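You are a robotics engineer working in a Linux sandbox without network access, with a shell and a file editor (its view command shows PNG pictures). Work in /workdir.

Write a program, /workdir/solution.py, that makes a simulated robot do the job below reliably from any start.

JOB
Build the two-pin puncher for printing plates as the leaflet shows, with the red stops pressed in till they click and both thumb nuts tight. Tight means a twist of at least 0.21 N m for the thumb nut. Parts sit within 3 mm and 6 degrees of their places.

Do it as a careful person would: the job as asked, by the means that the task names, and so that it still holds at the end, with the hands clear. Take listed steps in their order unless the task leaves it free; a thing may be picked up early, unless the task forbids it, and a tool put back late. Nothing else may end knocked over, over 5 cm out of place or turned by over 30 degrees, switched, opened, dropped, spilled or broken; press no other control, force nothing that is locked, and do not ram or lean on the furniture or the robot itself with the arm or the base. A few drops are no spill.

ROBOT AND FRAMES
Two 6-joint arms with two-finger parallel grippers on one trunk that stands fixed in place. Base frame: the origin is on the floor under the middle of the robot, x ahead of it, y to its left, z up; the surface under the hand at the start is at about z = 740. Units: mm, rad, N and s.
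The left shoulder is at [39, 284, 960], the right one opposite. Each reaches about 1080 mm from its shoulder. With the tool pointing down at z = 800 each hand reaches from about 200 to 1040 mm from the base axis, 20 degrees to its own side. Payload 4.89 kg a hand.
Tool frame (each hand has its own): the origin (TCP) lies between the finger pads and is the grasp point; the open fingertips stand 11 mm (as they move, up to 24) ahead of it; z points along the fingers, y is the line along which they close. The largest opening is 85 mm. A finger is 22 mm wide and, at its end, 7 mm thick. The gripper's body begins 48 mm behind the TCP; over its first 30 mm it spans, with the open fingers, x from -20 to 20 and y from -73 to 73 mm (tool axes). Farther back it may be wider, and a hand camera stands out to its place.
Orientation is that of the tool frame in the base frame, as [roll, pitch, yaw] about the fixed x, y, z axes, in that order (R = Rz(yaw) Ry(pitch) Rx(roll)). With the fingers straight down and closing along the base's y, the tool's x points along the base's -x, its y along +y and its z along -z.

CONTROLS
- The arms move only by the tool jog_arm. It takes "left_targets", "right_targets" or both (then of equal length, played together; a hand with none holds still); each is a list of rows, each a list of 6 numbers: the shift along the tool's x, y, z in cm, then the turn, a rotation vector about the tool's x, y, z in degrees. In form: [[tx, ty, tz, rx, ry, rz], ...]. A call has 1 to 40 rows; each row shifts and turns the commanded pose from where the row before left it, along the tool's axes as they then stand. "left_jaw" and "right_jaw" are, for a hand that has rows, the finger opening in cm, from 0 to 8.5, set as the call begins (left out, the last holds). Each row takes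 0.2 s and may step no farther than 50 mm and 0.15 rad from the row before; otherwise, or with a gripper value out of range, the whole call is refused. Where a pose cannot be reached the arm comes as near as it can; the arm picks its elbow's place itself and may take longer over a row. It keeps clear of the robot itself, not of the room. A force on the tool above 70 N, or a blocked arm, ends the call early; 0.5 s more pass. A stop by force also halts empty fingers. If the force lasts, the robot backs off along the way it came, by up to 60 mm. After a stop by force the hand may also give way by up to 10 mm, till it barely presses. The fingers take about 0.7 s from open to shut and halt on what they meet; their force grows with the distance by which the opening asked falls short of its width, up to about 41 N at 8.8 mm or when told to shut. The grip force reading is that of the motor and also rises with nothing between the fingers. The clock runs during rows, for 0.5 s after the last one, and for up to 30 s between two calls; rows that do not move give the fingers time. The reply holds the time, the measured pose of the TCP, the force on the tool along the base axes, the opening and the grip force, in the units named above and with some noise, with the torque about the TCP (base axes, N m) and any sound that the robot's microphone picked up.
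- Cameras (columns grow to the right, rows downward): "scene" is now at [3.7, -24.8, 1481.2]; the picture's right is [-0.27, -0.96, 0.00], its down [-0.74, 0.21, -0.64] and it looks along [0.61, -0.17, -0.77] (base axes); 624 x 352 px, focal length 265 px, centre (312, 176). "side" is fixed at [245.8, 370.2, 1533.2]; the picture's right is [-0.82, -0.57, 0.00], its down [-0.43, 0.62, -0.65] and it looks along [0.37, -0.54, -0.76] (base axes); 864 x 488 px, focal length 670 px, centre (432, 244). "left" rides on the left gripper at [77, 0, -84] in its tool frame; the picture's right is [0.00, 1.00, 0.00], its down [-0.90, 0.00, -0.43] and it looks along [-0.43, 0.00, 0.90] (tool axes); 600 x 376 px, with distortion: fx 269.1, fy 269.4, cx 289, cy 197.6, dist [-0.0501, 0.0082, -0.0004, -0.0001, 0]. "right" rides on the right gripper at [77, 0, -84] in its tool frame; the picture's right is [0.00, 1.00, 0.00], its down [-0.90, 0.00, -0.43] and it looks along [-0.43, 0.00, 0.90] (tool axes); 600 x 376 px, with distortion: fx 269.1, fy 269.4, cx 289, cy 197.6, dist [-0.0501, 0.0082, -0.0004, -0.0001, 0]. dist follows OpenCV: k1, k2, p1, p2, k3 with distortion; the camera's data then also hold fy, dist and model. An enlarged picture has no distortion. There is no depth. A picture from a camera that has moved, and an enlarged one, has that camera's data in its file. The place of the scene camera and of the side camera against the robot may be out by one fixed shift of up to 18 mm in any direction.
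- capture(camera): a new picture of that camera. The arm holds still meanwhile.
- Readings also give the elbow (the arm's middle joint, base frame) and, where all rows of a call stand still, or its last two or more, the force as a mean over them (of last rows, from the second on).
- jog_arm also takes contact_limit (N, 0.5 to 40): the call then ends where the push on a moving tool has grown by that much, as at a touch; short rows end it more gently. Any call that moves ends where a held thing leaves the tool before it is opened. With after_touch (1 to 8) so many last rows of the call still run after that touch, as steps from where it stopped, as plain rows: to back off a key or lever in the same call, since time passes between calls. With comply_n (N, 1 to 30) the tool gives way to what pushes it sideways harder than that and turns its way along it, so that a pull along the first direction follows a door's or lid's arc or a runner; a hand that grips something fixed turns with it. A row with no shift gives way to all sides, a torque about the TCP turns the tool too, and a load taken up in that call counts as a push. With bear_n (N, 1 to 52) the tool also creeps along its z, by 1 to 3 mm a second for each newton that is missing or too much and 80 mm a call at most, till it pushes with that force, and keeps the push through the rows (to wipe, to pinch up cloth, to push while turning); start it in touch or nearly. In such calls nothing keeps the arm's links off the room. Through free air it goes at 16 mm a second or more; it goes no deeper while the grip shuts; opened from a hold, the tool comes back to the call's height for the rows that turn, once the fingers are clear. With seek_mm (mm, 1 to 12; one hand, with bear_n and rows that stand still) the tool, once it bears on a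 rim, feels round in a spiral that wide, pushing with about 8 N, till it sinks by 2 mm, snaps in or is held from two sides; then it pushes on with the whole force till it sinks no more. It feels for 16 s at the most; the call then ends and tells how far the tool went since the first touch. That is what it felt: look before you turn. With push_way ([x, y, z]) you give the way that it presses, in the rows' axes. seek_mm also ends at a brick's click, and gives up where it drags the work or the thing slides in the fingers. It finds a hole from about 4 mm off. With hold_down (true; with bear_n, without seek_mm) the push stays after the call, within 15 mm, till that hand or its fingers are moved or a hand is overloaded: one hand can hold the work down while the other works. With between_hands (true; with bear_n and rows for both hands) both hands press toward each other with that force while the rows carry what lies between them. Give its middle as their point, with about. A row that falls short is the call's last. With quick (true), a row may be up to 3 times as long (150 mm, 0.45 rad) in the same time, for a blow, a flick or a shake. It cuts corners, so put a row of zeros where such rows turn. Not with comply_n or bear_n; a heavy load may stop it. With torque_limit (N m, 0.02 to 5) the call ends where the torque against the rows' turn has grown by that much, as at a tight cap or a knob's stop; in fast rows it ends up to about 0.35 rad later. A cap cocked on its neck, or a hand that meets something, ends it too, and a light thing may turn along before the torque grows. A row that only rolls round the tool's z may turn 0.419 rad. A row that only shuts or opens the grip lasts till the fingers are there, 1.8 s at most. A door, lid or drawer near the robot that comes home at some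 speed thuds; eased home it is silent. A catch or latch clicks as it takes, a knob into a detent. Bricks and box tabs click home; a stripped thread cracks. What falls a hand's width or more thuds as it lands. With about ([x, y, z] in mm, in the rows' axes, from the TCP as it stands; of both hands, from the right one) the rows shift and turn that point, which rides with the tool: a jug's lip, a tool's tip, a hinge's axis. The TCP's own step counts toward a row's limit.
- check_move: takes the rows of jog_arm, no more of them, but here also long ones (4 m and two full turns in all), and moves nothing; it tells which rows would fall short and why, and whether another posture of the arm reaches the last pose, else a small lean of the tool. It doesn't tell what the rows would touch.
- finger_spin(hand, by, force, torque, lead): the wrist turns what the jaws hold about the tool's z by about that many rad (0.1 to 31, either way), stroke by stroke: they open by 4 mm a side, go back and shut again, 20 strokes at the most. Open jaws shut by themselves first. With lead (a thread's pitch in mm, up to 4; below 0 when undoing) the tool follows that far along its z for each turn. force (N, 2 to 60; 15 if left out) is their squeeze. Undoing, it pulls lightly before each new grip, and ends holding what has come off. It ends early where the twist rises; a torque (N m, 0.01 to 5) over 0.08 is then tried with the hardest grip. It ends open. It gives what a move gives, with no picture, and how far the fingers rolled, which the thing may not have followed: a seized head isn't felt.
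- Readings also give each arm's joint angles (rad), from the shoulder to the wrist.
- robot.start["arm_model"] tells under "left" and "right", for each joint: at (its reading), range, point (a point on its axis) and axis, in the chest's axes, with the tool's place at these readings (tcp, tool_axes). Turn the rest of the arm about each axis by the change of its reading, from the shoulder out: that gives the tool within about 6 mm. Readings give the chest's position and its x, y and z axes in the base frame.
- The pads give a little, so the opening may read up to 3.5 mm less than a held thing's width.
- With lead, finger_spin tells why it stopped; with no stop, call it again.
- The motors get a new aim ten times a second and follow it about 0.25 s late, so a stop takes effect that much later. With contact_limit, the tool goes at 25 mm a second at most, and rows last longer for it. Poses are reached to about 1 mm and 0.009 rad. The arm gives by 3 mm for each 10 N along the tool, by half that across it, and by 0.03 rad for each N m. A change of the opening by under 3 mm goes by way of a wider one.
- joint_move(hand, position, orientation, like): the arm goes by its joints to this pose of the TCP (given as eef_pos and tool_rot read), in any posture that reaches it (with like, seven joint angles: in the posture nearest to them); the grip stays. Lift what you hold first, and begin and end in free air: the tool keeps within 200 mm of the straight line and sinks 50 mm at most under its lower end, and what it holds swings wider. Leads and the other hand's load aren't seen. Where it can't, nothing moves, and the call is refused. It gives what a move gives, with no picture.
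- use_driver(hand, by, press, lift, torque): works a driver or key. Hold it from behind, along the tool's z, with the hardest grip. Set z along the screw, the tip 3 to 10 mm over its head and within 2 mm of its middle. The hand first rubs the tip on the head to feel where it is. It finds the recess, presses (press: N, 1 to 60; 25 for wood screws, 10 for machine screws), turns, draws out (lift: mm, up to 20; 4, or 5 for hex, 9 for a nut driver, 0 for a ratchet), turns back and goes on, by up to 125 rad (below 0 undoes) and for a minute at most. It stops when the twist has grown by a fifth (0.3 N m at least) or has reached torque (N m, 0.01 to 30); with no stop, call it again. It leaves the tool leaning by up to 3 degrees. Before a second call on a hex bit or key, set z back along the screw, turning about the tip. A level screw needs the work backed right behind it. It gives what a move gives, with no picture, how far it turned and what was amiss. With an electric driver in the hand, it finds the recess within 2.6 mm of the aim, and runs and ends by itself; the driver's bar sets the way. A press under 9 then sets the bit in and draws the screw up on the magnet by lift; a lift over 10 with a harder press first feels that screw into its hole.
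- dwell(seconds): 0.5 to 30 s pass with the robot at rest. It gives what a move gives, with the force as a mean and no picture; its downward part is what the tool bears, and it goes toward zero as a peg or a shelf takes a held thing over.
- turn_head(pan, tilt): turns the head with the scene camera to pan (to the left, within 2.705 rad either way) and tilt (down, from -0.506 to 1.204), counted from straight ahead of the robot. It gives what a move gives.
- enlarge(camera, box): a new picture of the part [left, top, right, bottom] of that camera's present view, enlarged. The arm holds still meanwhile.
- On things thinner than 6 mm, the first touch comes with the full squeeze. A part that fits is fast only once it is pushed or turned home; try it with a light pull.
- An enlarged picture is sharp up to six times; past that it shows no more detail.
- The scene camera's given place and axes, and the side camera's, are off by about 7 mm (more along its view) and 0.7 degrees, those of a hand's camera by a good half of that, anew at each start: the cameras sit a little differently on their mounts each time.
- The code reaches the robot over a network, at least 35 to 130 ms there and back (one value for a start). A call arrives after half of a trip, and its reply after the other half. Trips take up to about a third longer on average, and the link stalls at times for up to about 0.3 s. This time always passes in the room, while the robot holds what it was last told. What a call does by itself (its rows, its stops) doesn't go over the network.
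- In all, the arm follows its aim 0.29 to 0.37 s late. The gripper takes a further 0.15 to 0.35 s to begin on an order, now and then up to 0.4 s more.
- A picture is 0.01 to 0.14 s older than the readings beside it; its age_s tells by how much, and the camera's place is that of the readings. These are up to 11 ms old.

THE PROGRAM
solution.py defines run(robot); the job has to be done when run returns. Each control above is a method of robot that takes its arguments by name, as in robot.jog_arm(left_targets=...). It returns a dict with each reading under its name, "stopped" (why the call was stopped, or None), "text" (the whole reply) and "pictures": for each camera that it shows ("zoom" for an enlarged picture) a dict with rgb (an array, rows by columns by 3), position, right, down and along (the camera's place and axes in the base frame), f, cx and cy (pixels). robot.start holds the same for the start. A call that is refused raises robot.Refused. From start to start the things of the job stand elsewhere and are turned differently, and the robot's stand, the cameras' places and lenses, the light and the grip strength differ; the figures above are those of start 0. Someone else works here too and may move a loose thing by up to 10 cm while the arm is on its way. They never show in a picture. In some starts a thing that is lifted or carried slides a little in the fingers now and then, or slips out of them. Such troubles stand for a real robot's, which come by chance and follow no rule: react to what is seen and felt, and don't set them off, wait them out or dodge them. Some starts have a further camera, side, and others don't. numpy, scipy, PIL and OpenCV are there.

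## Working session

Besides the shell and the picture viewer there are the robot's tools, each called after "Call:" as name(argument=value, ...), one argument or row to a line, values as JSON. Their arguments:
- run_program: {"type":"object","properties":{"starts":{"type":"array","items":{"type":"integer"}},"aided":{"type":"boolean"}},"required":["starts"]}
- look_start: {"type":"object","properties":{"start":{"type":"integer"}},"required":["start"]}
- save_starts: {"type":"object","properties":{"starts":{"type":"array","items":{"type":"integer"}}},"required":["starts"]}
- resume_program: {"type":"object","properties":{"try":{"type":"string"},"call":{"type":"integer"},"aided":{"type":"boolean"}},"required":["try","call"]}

Start 0 reads:
t: 0.0
left_eef_pos: [656.2, 191.3, 1065.1]
left_tool_rot: [3.141, 0.0, -3.141]
left_contact_force: [-0.4, 0.1, 0.3]
left_moment: [-0.04, 0.0, -0.02]
left_grip_width: 85.2
left_finger_force: 0.1
left_joint angles: [0.155, 0.326, 0.0, 1.386, 1.712, 1.571, 0.155]
left_elbow: [196.9, 391.8, 1364.5]
right_eef_pos: [510.9, -230.4, 1030.2]
right_tool_rot: [3.142, 0.0, -3.141]
right_contact_force: [0.4, -1.1, 0.6]
right_moment: [-0.02, 0.02, 0.02]
right_grip_width: 85.3
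right_finger_force: 0.1
right_joint angles: [0.12, -0.012, 0.0, 1.874, 1.862, 1.571, 0.12]
right_elbow: [52.7, -414.1, 1385.4]
chest position: [-0.1, -0.0, 960.0]
chest axes: [[1.0, 0.0, 0.0], [0.0, 1.0, 0.0], [0.0, 0.0, 1.0]]
head pan, tilt: [-0.269, 0.883]
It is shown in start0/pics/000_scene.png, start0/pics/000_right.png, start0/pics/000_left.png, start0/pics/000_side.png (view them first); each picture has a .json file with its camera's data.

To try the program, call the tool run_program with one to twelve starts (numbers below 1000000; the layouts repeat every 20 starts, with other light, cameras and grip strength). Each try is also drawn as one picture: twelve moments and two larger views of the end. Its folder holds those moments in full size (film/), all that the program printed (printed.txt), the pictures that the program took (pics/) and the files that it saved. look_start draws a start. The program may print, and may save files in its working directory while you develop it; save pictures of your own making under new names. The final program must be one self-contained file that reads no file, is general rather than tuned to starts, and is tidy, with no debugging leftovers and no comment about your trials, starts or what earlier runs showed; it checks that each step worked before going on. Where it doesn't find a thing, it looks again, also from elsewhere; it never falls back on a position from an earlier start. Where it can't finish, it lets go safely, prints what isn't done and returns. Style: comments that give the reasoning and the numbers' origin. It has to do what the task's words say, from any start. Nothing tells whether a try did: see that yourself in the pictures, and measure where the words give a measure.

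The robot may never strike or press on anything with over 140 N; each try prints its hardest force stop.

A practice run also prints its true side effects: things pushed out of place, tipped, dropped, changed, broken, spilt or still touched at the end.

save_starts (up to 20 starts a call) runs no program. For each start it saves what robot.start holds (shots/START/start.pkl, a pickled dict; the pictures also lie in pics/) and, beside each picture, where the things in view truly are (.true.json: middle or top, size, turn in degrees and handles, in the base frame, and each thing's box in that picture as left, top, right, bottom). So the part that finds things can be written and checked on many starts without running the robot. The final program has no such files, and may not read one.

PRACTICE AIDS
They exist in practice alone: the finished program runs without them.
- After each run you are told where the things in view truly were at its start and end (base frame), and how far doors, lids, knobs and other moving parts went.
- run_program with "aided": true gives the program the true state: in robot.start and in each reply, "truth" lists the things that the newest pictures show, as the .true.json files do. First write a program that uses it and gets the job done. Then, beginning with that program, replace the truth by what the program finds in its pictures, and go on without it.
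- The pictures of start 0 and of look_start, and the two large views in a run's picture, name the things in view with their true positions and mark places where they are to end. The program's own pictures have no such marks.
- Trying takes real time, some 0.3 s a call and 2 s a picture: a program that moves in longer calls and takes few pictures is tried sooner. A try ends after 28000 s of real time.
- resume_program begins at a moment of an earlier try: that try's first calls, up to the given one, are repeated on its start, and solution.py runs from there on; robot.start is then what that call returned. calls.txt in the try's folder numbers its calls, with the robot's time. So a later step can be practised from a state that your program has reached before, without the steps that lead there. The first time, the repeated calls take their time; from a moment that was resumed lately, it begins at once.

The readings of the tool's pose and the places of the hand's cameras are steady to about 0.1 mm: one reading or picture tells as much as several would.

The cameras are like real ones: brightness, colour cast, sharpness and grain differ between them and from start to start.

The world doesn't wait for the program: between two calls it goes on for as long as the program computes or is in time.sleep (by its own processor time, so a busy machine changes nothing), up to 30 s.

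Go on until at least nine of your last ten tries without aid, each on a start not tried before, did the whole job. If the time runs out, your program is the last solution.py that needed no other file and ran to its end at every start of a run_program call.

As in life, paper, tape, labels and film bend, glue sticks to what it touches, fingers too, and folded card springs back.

```bash
cd /workdir; ls -laR . | head -60; cat start0/pics/*.json; nproc; free -g; python3 -c "import cv2, scipy, numpy; print(cv2.__version__, scipy.__version__, numpy.__version__)"; pip list 2>/dev/null
```

```text
.:
total 16
drwxr-xr-x  4 agent agent 4096 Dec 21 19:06 .
drwxr-xr-x 22 root  root  4096 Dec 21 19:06 ..
drwxr-xr-x  2 agent agent 4096 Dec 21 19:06 pics
drwxr-xr-x  3 agent agent 4096 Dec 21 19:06 start0

./pics:
total 8
drwxr-xr-x 2 agent agent 4096 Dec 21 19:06 .
drwxr-xr-x 4 agent agent 4096 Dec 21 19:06 ..

./start0:
total 12
drwxr-xr-x 3 agent agent 4096 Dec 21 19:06 .
drwxr-xr-x 4 agent agent 4096 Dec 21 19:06 ..
drwxr-xr-x 2 agent agent 4096 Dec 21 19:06 pics

./start0/pics:
total 1416
drwxr-xr-x 2 agent agent   4096 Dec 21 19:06 .
drwxr-xr-x 3 agent agent   4096 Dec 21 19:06 ..
-rw-r--r-- 1 agent agent    274 Jan  1  1970 000_left.json
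-rw-r--r-- 1 agent agent 294869 Jan  1  1970 000_left.png
-rw-r--r-- 1 agent agent    273 Jan  1  1970 000_right.json
-rw-r--r-- 1 agent agent 278903 Jan  1  1970 000_right.png
-rw-r--r-- 1 agent agent    193 Jan  1  1970 000_scene.json
-rw-r--r-- 1 agent agent 318181 Jan  1  1970 000_scene.png
-rw-r--r-- 1 agent agent    197 Jan  1  1970 000_side.json
-rw-r--r-- 1 agent agent 525594 Jan  1  1970 000_side.png
{"position": [579.4, 190.3, 1151.2], "right": [0.0006, 1.0, -0.0015], "down": [0.9026, 0.0001, 0.4304], "along": [0.4304, -0.0016, -0.9026], "f": 269.1, "cx": 289.0, "cy": 197.6, "fy": 269.4, "dist": [-0.0501, 0.0082, -0.0004, -0.0001, 0], "model": "radial", "age_s": 0.096}{"position": [434.4, -230.3, 1114.7], "right": [-0.0, 1.0, -0.0015], "down": [0.9027, 0.0007, 0.4302], "along": [0.4302, -0.0013, -0.9027], "f": 269.1, "cx": 289.0, "cy": 197.6, "fy": 269.4, "dist": [-0.0501, 0.0082, -0.0004, -0.0001, 0], "model": "radial", "age_s": 0.074}{"position": [3.7, -24.8, 1481.2], "right": [-0.2661, -0.964, 0.0], "down": [-0.7444, 0.2055, -0.6353], "along": [0.6124, -0.169, -0.7723], "f": 265.1, "cx": 312.0, "cy": 176.0, "age_s": 0.084}{"position": [245.8, 370.2, 1533.2], "right": [-0.8241, -0.5665, 0.0], "down": [-0.4288, 0.6238, -0.6535], "along": [0.3702, -0.5385, -0.7569], "f": 670.4, "cx": 432.0, "cy": 244.0, "age_s": 0.103}2
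               total        used        free      shared  buff/cache   available
Mem:               3           0           3           0           0           3
Swap:              0           0           0
4.12.0 1.16.1 2.3.5
```

View /workdir/start0/pics/000_scene.png

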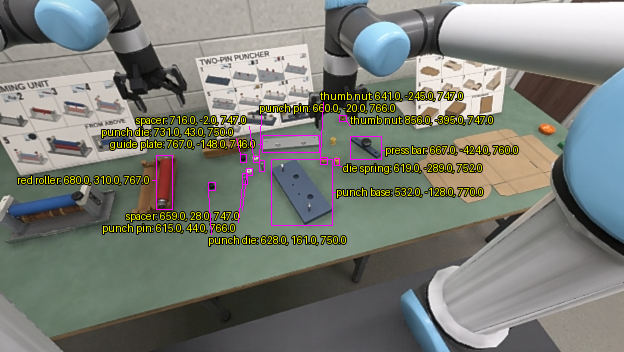

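View /workdir/start0/pics/000_right.png

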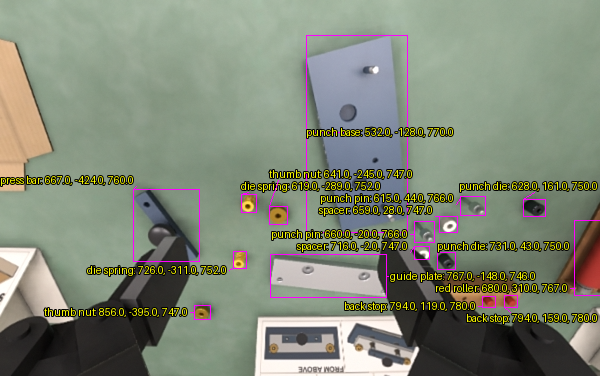

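View /workdir/start0/pics/000_left.png

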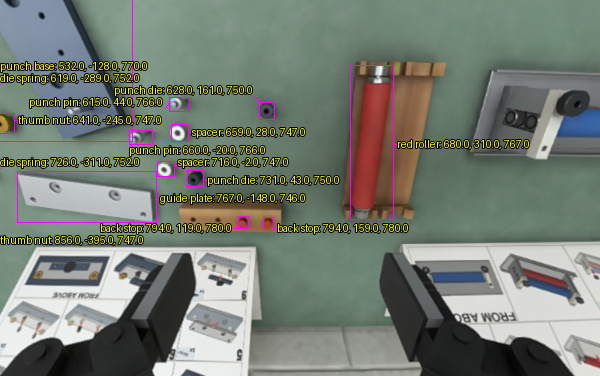

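View /workdir/start0/pics/000_side.png

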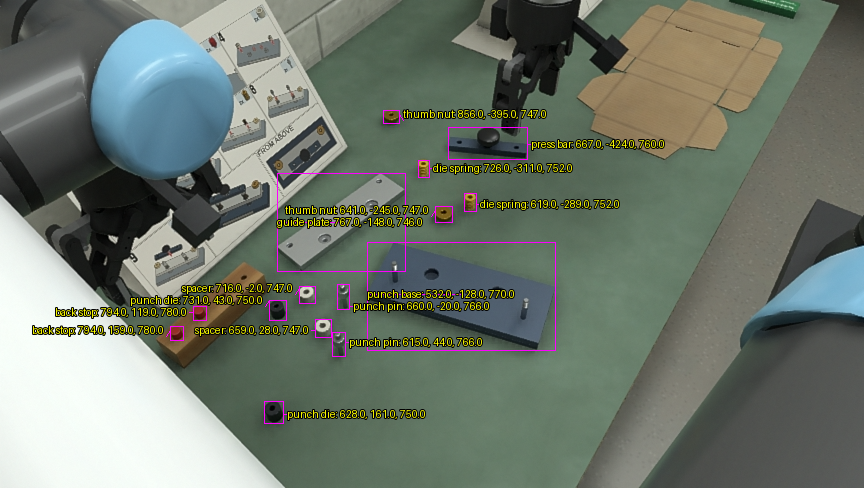

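Call:
save_starts(
  starts=[0,1,2,3,4,5,6,7,8,9,10,11,12,13,14,15,16,17,18,19],
)

```text
shots/0: start.pkl, pics/000_scene.true.json, pics/000_right.true.json, pics/000_left.true.json, pics/000_side.true.json
shots/1: start.pkl, pics/000_scene.true.json, pics/000_right.true.json, pics/000_left.true.json, pics/000_side.true.json
shots/2: start.pkl, pics/000_scene.true.json, pics/000_right.true.json, pics/000_left.true.json, pics/000_side.true.json
shots/3: start.pkl, pics/000_scene.true.json, pics/000_right.true.json, pics/000_left.true.json, pics/000_side.true.json
shots/4: start.pkl, pics/000_scene.true.json, pics/000_right.true.json, pics/000_left.true.json, pics/000_side.true.json
shots/5: start.pkl, pics/000_scene.true.json, pics/000_right.true.json, pics/000_left.true.json, pics/000_side.true.json
shots/6: start.pkl, pics/000_scene.true.json, pics/000_right.true.json, pics/000_left.true.json, pics/000_side.true.json
shots/7: start.pkl, pics/000_scene.true.json, pics/000_right.true.json, pics/000_left.true.json, pics/000_side.true.json
shots/8: start.pkl, pics/000_scene.true.json, pics/000_right.true.json, pics/000_left.true.json, pics/000_side.true.json
shots/9: start.pkl, pics/000_scene.true.json, pics/000_right.true.json, pics/000_left.true.json, pics/000_side.true.json
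shots/10: start.pkl, pics/000_scene.true.json, pics/000_right.true.json, pics/000_left.true.json, pics/000_side.true.json
shots/11: start.pkl, pics/000_scene.true.json, pics/000_right.true.json, pics/000_left.true.json, pics/000_side.true.json
shots/12: start.pkl, pics/000_scene.true.json, pics/000_right.true.json, pics/000_left.true.json, pics/000_side.true.json
shots/13: start.pkl, pics/000_scene.true.json, pics/000_right.true.json, pics/000_left.true.json, pics/000_side.true.json
shots/14: start.pkl, pics/000_scene.true.json, pics/000_right.true.json, pics/000_left.true.json, pics/000_side.true.json
shots/15: start.pkl, pics/000_scene.true.json, pics/000_right.true.json, pics/000_left.true.json, pics/000_side.true.json
shots/16: start.pkl, pics/000_scene.true.json, pics/000_right.true.json, pics/000_left.true.json, pics/000_side.true.json
shots/17: start.pkl, pics/000_scene.true.json, pics/000_right.true.json, pics/000_left.true.json, pics/000_side.true.json
shots/18: start.pkl, pics/000_scene.true.json, pics/000_right.true.json, pics/000_left.true.json, pics/000_side.true.json
shots/19: start.pkl, pics/000_scene.true.json, pics/000_right.true.json, pics/000_left.true.json, pics/000_side.true.json
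```

```bash
cd /workdir; cat > solution.py <<'EOF'
import numpy as np
def run(robot):
    print({k:v for k,v in robot.start.items() if k not in('pictures',)})
    r=robot.enlarge(camera='scene',box=[190,40,320,140])
    print(r['text'])
    print({k:v for k,v in r['pictures']['zoom'].items() if k!='rgb'}, r['pictures']['zoom']['rgb'].shape)
    r=robot.enlarge(camera='scene',box=[195,55,260,100])
    r=robot.enlarge(camera='scene',box=[250,50,315,95])
    r=robot.enlarge(camera='scene',box=[195,90,260,135])
    r=robot.enlarge(camera='scene',box=[250,85,315,130])
    r=robot.enlarge(camera='side',box=[100,0,360,320])
    r=robot.enlarge(camera='side',box=[350,220,570,360])
    r=robot.enlarge(camera='left',box=[0,240,270,376])
EOF
```

```text
(no output)
```

Call:
run_program(
  starts=[0],
  aided=true,
)

```text
start 0: the program ran to its end; ended at 1 s after 8 calls; force stops 0; side effects: none; picture: runs/002_start0/film.png
truly, at the start (base frame, mm): punch base middle [532.0, -128.0, 770.0], turned 15.0 degrees; guide plate middle [767.0, -148.0, 746.0], turned -98.0 degrees; punch die middle [731.0, 43.0, 750.0], turned -180.0 degrees; spacer middle [659.0, 28.0, 747.0], turned -75.0 degrees; die spring middle [726.0, -311.0, 752.0], turned -140.0 degrees; punch pin middle [615.0, 44.0, 766.0], turned -152.0 degrees; punch die middle [628.0, 161.0, 750.0], turned -68.0 degrees; spacer middle [716.0, -2.0, 747.0], turned -149.0 degrees; die spring middle [619.0, -289.0, 752.0], turned -77.0 degrees; punch pin middle [660.0, -20.0, 766.0], turned 144.0 degrees; press bar middle [667.0, -424.0, 760.0], turned -154.0 degrees; back stop middle [794.0, 159.0, 780.0], turned 89.0 degrees; thumb nut middle [641.0, -245.0, 747.0], turned -177.0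 degrees; back stop middle [794.0, 119.0, 780.0], turned 89.0 degrees; thumb nut middle [856.0, -395.0, 747.0], turned 153.0 degrees; red roller middle [680.0, 310.0, 767.0], turned 0.0 degrees
truly, at the end (base frame, mm): punch base middle [532.0, -128.0, 770.0], turned 15.0 degrees; guide plate middle [767.0, -148.0, 746.0], turned -98.0 degrees; punch die middle [731.0, 43.0, 750.0], turned -180.0 degrees; spacer middle [659.0, 28.0, 747.0], turned -75.0 degrees; die spring middle [726.0, -311.0, 752.0], turned -140.0 degrees; punch pin middle [615.0, 44.0, 766.0], turned -152.0 degrees; punch die middle [628.0, 161.0, 750.0], turned -68.0 degrees; spacer middle [716.0, -2.0, 747.0], turned -149.0 degrees; die spring middle [619.0, -289.0, 752.0], turned -77.0 degrees; punch pin middle [660.0, -20.0, 766.0], turned 144.0 degrees; press bar middle [667.0, -424.0, 760.0], turned -154.0 degrees; back stop middle [794.0, 159.0, 780.0], turned 89.0 degrees; thumb nut middle [641.0, -245.0, 747.0], turned -177.0 degrees; back stop middle [794.0, 119.0, 780.0], turned 89.0 degrees; thumb nut middle [856.0, -395.0, 747.0], turned 153.0 degrees; red roller middle [680.0, 310.0, 767.0], turned 0.0 degrees
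 'tilt': 0, 'foot_top_z': [740.0, 780.0]}, {'name': 'back stop', 'centre': [794.0, 159.0, 780.0], 'size': [14.0, 14.0, 21.0], 'yaw': 89.0, 'tilt': 0, 'foot_top_z': [770.0, 791.0]}, {'name': 'thumb nut', 'centre': [641.0, -245.0, 747.0], 'size': [28.0, 27.0, 14.0], 'yaw': -177.0, 'tilt': 0, 'foot_top_z': [740.0, 754.0]}, {'name': 'back stop', 'centre': [794.0, 119.0, 780.0], 'size': [14.0, 14.0, 21.0], 'yaw': 89.0, 'tilt': 0, 'foot_top_z': [770.0, 791.0]}, {'name': 'thumb nut', 'centre': [856.0, -395.0, 747.0], 'size': [28.0, 27.0, 14.0], 'yaw': 153.0, 'tilt': 0, 'foot_top_z': [740.0, 754.0]}, {'name': 'red roller', 'centre': [680.0, 310.0, 767.0], 'size': [222.0, 36.0, 36.0], 'yaw': 0.0, 'tilt': 0, 'foot_top_z': [749.0, 785.0]}], 'arm_model': {'left': {'at': [0.15499, 0.32638, 0.0, 1.38632, 1.71287, 1.5708, 0.15481], 'range': [[-2.96706, 2.96706], [-1.65806, 1.95477], [0.0, 0.0], [0.03491, 2.86234], [-1.15192, 4.76475], [-2.96706, 2.96706], [-3.05433, 3.05433]], 'point': [[60.0, 420.0, 0.0], [38.7, 283.7, 0.0], [38.7, 283.7, 0.0], [193.6, 392.1, 402.6], [577.0, 332.2, 347.1], [557.4, 206.7, 347.1], [656.2, 191.3, 247.1]], 'axis': [[0.0, 0.0, -1.0], [0.1543, 0.988, 0.0], [0.0, 0.0, 0.0], [0.1543, 0.988, 0.0], [-0.1543, -0.988, 0.0], [0.988, -0.1543, 0.0001], [-0.0001, 0.0001, 1.0]], 'slides': [False, False, False, False, False, False, False], 'tcp': [656.2, 191.3, 105.1], 'tool_axes': [[-1.0, 0.0001, -0.0001], [0.0001, 1.0, -0.0001], [0.0001, -0.0001, -1.0]]}, 'right': {'at': [0.12043, -0.01169, 0.0, 1.87413, 1.86244, 1.5708, 0.12043], 'range': [[-2.96706, 2.96706], [-1.65806, 1.95477], [0.0, 0.0], [0.03491, 2.86234], [-1.15192, 4.76475], [-2.96706, 2.96706], [-3.05433, 3.05433]], 'point': [[60.0, -420.0, 0.0], [43.4, -283.0, 0.0], [43.4, -283.0, 0.0], [54.2, -413.7, 425.0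], [427.0, -368.5, 312.3], [411.7, -242.5, 312.3], [511.0, -230.4, 212.3]], 'axis': [[0.0, 0.0, 1.0], [-0.1201, 0.9928, 0.0], [0.0, 0.0, 0.0], [-0.1201, 0.9928, 0.0], [0.1201, -0.9928, 0.0], [-0.9928, -0.1201, 0.0], [0.0, 0.0, -1.0]], 'slides': [False, False, False, False, False, False, False], 'tcp': [511.0, -230.4, 70.2], 'tool_axes': [[-1.0, -0.0001, 0.0], [-0.0001, 1.0, 0.0], [0.0, 0.0, -1.0]]}}}
3.52 times; it has an f, cx and cy of its own
{'position': array([   3.7,  -24.8, 1481.2]), 'right': array([-0.2661, -0.964 ,  0.    ]), 'down': array([-0.7444,  0.2055, -0.6353]), 'along': array([ 0.6124, -0.169 , -0.7723]), 'f': 933.1, 'cx': 512.6, 'cy': 478.7, 'age_s': 0.084} (352, 624, 3)
```

```bash
cd /workdir; ls -R runs/002_start0; cat runs/002_start0/calls.txt; cat shots/0/pics/000_side.true.json; echo; head -c 5000 runs/002_start0/printed.txt
```

```text
runs/002_start0:
calls.txt
film
film.png
pics
printed.txt
solution.py

runs/002_start0/film:
00_0s.png
01_0s.png
02_0s.png
03_0s.png
04_0s.png
05_0s.png
06_1s.png
07_1s.png
08_1s.png
09_1s.png
10_1s.png
11_1s.png

runs/002_start0/pics:
000_left.json
000_left.png
000_right.json
000_right.png
000_scene.json
000_scene.png
000_side.json
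000_side.png
001_zoom.json
001_zoom.png
002_zoom.json
002_zoom.png
003_zoom.json
003_zoom.png
004_zoom.json
004_zoom.png
005_zoom.json
005_zoom.png
006_zoom.json
006_zoom.png
007_zoom.json
007_zoom.png
008_zoom.json
008_zoom.png
1 0.1 s enlarge
2 0.2 s enlarge
3 0.2 s enlarge
4 0.3 s enlarge
5 0.3 s enlarge
6 0.4 s enlarge
7 0.4 s enlarge
8 0.5 s enlarge
{"time_s": 0.0, "things": [{"name": "punch base", "centre": [532.0, -128.0, 770.0], "size": [250.0, 100.0, 61.0], "yaw": 15.0, "tilt": 0, "foot_top_z": [740.0, 801.0], "box": [367, 242, 555, 350]}, {"name": "guide plate", "centre": [767.0, -148.0, 746.0], "size": [220.0, 56.0, 13.0], "yaw": -98.0, "tilt": 0, "foot_top_z": [740.0, 753.0], "box": [277, 173, 405, 271]}, {"name": "punch die", "centre": [731.0, 43.0, 750.0], "size": [20.0, 19.0, 21.0], "yaw": -180.0, "tilt": 0, "foot_top_z": [740.0, 761.0], "box": [269, 300, 286, 320]}, {"name": "spacer", "centre": [659.0, 28.0, 747.0], "size": [21.0, 20.0, 15.0], "yaw": -75.0, "tilt": 0, "foot_top_z": [740.0, 755.0], "box": [315, 319, 331, 337]}, {"name": "die spring", "centre": [726.0, -311.0, 752.0], "size": [18.0, 17.0, 24.0], "yaw": -140.0, "tilt": 0, "foot_top_z": [740.0, 764.0], "box": [418, 160, 429, 177]}, {"name": "punch pin", "centre": [615.0, 44.0, 766.0], "size": [16.0, 16.0, 52.0], "yaw": -152.0, "tilt": 0, "foot_top_z": [740.0, 792.0], "box": [332, 332, 345, 356]}, {"name": "punch die", "centre": [628.0, 161.0, 750.0], "size": [20.0, 19.0, 21.0], "yaw": -68.0, "tilt": 0, "foot_top_z": [740.0, 761.0], "box": [264, 401, 283, 423]}, {"name": "spacer", "centre": [716.0, -2.0, 747.0], "size": [21.0, 20.0, 15.0], "yaw": -149.0, "tilt": 0, "foot_top_z": [740.0, 755.0], "box": [299, 286, 315, 303]}, {"name": "die spring", "centre": [619.0, -289.0, 752.0], "size": [18.0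, 17.0, 24.0], "yaw": -77.0, "tilt": 0, "foot_top_z": [740.0, 764.0], "box": [464, 193, 476, 211]}, {"name": "punch pin", "centre": [660.0, -20.0, 766.0], "size": [16.0, 16.0, 52.0], "yaw": 144.0, "tilt": 0, "foot_top_z": [740.0, 792.0], "box": [337, 284, 349, 309]}, {"name": "press bar", "centre": [667.0, -424.0, 760.0], "size": [136.0, 40.0, 40.0], "yaw": -154.0, "tilt": 0, "foot_top_z": [740.0, 780.0], "box": [448, 127, 527, 159]}, {"name": "back stop", "centre": [794.0, 159.0, 780.0], "size": [14.0, 14.0, 21.0], "yaw": 89.0, "tilt": 0, "foot_top_z": [770.0, 791.0], "box": [170, 326, 183, 340]}, {"name": "thumb nut", "centre": [641.0, -245.0, 747.0], "size": [28.0, 27.0, 14.0], "yaw": -177.0, "tilt": 0, "foot_top_z": [740.0, 754.0], "box": [435, 206, 452, 222]}, {"name": "back stop", "centre": [794.0, 119.0, 780.0], "size": [14.0, 14.0, 21.0], "yaw": 89.0, "tilt": 0, "foot_top_z": [770.0, 791.0], "box": [193, 306, 206, 320]}, {"name": "thumb nut", "centre": [856.0, -395.0, 747.0], "size": [28.0, 27.0, 14.0], "yaw": 153.0, "tilt": 0, "foot_top_z": [740.0, 754.0], "box": [383, 110, 399, 123]}, {"name": "red roller", "centre": [680.0, 310.0, 767.0], "size": [222.0, 36.0, 36.0], "yaw": 0.0, "tilt": 0, "foot_top_z": [749.0, 785.0]}]}
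{'stopped': None, 'text': 't: 0.0\nleft_eef_pos: [656.2, 191.3, 1065.1]\nleft_tool_rot: [3.141, 0.0, -3.141]\nleft_contact_force: [-0.4, 0.1, 0.3]\nleft_moment: [-0.04, 0.0, -0.02]\nleft_grip_width: 85.2\nleft_finger_force: 0.1\nleft_joint angles: [0.155, 0.326, 0.0, 1.386, 1.712, 1.571, 0.155]\nleft_elbow: [196.9, 391.8, 1364.5]\nright_eef_pos: [510.9, -230.4, 1030.2]\nright_tool_rot: [3.142, 0.0, -3.141]\nright_contact_force: [0.4, -1.1, 0.6]\nright_moment: [-0.02, 0.02, 0.02]\nright_grip_width: 85.3\nright_finger_force: 0.1\nright_joint angles: [0.12, -0.012, 0.0, 1.874, 1.862, 1.571, 0.12]\nright_elbow: [52.7, -414.1, 1385.4]\nchest position: [-0.1, -0.0, 960.0]\nchest axes: [[1.0, 0.0, 0.0], [0.0, 1.0, 0.0], [0.0, 0.0, 1.0]]\nhead pan, tilt: [-0.269, 0.883]', 't': 0.0, 'left_eef_pos': [656.2, 191.3, 1065.1], 'left_tool_rot': [3.141, 0.0, -3.141], 'left_contact_force': [-0.4, 0.1, 0.3], 'left_moment': [-0.04, 0.0, -0.02], 'left_grip_width': 85.2, 'left_finger_force': 0.1, 'left_joint angles': [0.155, 0.326, 0.0, 1.386, 1.712, 1.571, 0.155], 'left_elbow': [196.9, 391.8, 1364.5], 'right_eef_pos': [510.9, -230.4, 1030.2], 'right_tool_rot': [3.142, 0.0, -3.141], 'right_contact_force': [0.4, -1.1, 0.6], 'right_moment': [-0.02, 0.02, 0.02], 'right_grip_width': 85.3, 'right_finger_force': 0.1, 'right_joint angles': [0.12, -0.012, 0.0, 1.874, 1.862, 1.571, 0.12], 'right_elbow': [52.7, -414.1, 1385.4], 'chest position': [-0.1, -0.0, 960.0], 'chest axes': [[1.0, 0.0, 0.0], [0.0, 1.0, 0.0], [0.0, 0.0, 1.0]], 'head pan, tilt': [-0.269, 0.883], 'truth': [{'name': 'punch base', 'centre': [532.0, -128.0, 770.0], 'size': [250.0, 100.0, 61.0], 'yaw': 15.0, 'tilt': 0, 'foot_top_z': [740.0, 801.0]}, {'name': 'guide plate', 'centre': [767.0, -148.0, 746.0], 'size': [220.0, 56.0, 13.0],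 'yaw': -98.0, 'tilt': 0, 'foot_top_z': [740.0, 753.0]}, {'name': 'punch die', 'centre': [731.0, 43.0, 750.0], 'size': [20.0, 19.0, 21.0], 'yaw': -180.0, 'tilt': 0, 'foot_top_z': [740.0, 761.0]}, {'name': 'spacer', 'centre': [659.0, 28.0, 747.0], 'size': [21.0, 20.0, 15.0], 'yaw': -75.0, 'tilt': 0, 'foot_top_z': [740.0, 755.0]}, {'name': 'die spring', 'centre': [726.0, -311.0, 752.0], 'size': [18.0, 17.0, 24.0], 'yaw': -140.0, 'tilt': 0, 'foot_top_z': [740.0, 764.0]}, {'name': 'punch pin', 'centre': [615.0, 44.0, 766.0], 'size': [16.0, 16.0, 52.0], 'yaw': -152.0, 'tilt': 0, 'foot_top_z': [740.0, 792.0]}, {'name': 'punch die', 'centre': [628.0, 161.0, 750.0], 'size': [20.0, 19.0, 21.0], 'yaw': -68.0, 'tilt': 0, 'foot_top_z': [740.0, 761.0]}, {'name': 'spacer', 'centre': [716.0, -2.0, 747.0], 'size': [21.0, 20.0, 15.0], 'yaw': -149.0, 'tilt': 0, 'foot_top_z': [740.0, 755.0]}, {'name': 'die spring', 'centre': [619.0, -289.0, 752.0], 'size': [18.0, 17.0, 24.0], 'yaw': -77.0, 'tilt': 0, 'foot_top_z': [740.0, 764.0]}, {'name': 'punch pin', 'centre': [660.0, -20.0, 766.0], 'size': [16.0, 16.0, 52.0], 'yaw': 144.0, 'tilt': 0, 'foot_top_z': [740.0, 792.0]}, {'name': 'press bar', 'centre': [667.0, -424.0, 760.0], 'size': [136.0, 40.0, 40.0], 'yaw': -154.0, 'tilt': 0, 'foot_top_z': [740.0, 780.0]}, {'name': 'back stop', 'centre': [794.0, 159.0, 780.0], 'size': [14.0, 14.0, 21.0], 'yaw': 89.0, 'tilt': 0, 'foot_top_z': [770.0, 791.0]}, {'name': 'thumb nut', 'centre': [641.0, -245.0, 747.0], 'size': [28.0, 27.0, 14.0], 'yaw': -177.0, 'tilt': 0, 'foot_top_z': [740.0, 754.0]}, {'name': 'back stop', 'centre': [794.0, 119.0, 780.0], 'size': [14.0, 14.0, 21.0], 'yaw': 89.0, 'tilt': 0, 'foot_top_z': [770.0, 791.0]}, {'name': 'thumb nut', 'centre': [856.0, -395.0, 747.0], 'size': [28.0, 27.0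, 14.0], 'yaw': 153.0, 'tilt': 0, 'foot_top_z': [740.0, 754.0]}, {'name': 'red roller', 'centre': [680.0, 310.0, 767.0], 'size': [222.0, 36.0, 36.0], 'yaw': 0.0, 'tilt': 0, 'foot_top_z': [749.0, 785.0]}], 'arm_model': {'left': {'at': [0.15499, 0.32638, 0.0, 1.38632, 1.71287, 1.5708, 0.15481], 'range': [[-2.96706, 2.96706], [-1.65806, 1.95477], [0.0, 0.0], [0.03491, 2.86234], [-1.15192, 4.76475], [-2.96706, 2.96706], [-3.05433, 3.05433]], 'point': [[60.0, 420.0, 0.0], [38.7, 283.7, 0.0], [38.7, 283.7, 0.0], [193.6, 392.1, 402.6], [577.0, 332.2, 347.1], [557.4, 206.7, 347.1], [656.2, 191.3, 247.1]], 'axis': [[0.0, 0.0, -1.0], [0.1543, 0.988, 0.0], [0.0, 0.0, 0.0], [0.1543, 0.988, 0.0], [-0.1543, -0.988, 0.0], [0.988, -0.1543, 0.0001], [-0.0001, 0.0001, 1.0]], 'slides': [False, False, False, False, False, False, False], 'tcp': [656.2, 191.3, 105.1], 'tool_axes': [[-1.0, 0.0001, -0.0001], [0.0001, 1.0, -0.0001], [0.0001, -0.0001, -1.0]]}, 'right': {'at': [0.12043, -0.01169, 0.0, 1.87413, 1.86244, 1.5708, 0.12043], 'range': [[-2.96706, 2.96706], [-1.65806, 1.95477], [0.0, 0.0], [0.03491, 2.86234], [-1.15192, 4.76475], [-2.96706, 2.96706], [-3.05433, 3.05433]], 'point': [[60.0, -420.0, 0.0], [43.4, -283.0, 0.0], [43.4, -283.0, 0.0], [54.2, -413.7, 425.0], [427.0, -368.5, 312.3], [411.7, -242.5, 312.3], [511.0, -230.4, 212.3]], 'axis': [[0.0, 0.0, 1.0], [-0.1201, 0.9928, 0.0], [0.0, 
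```

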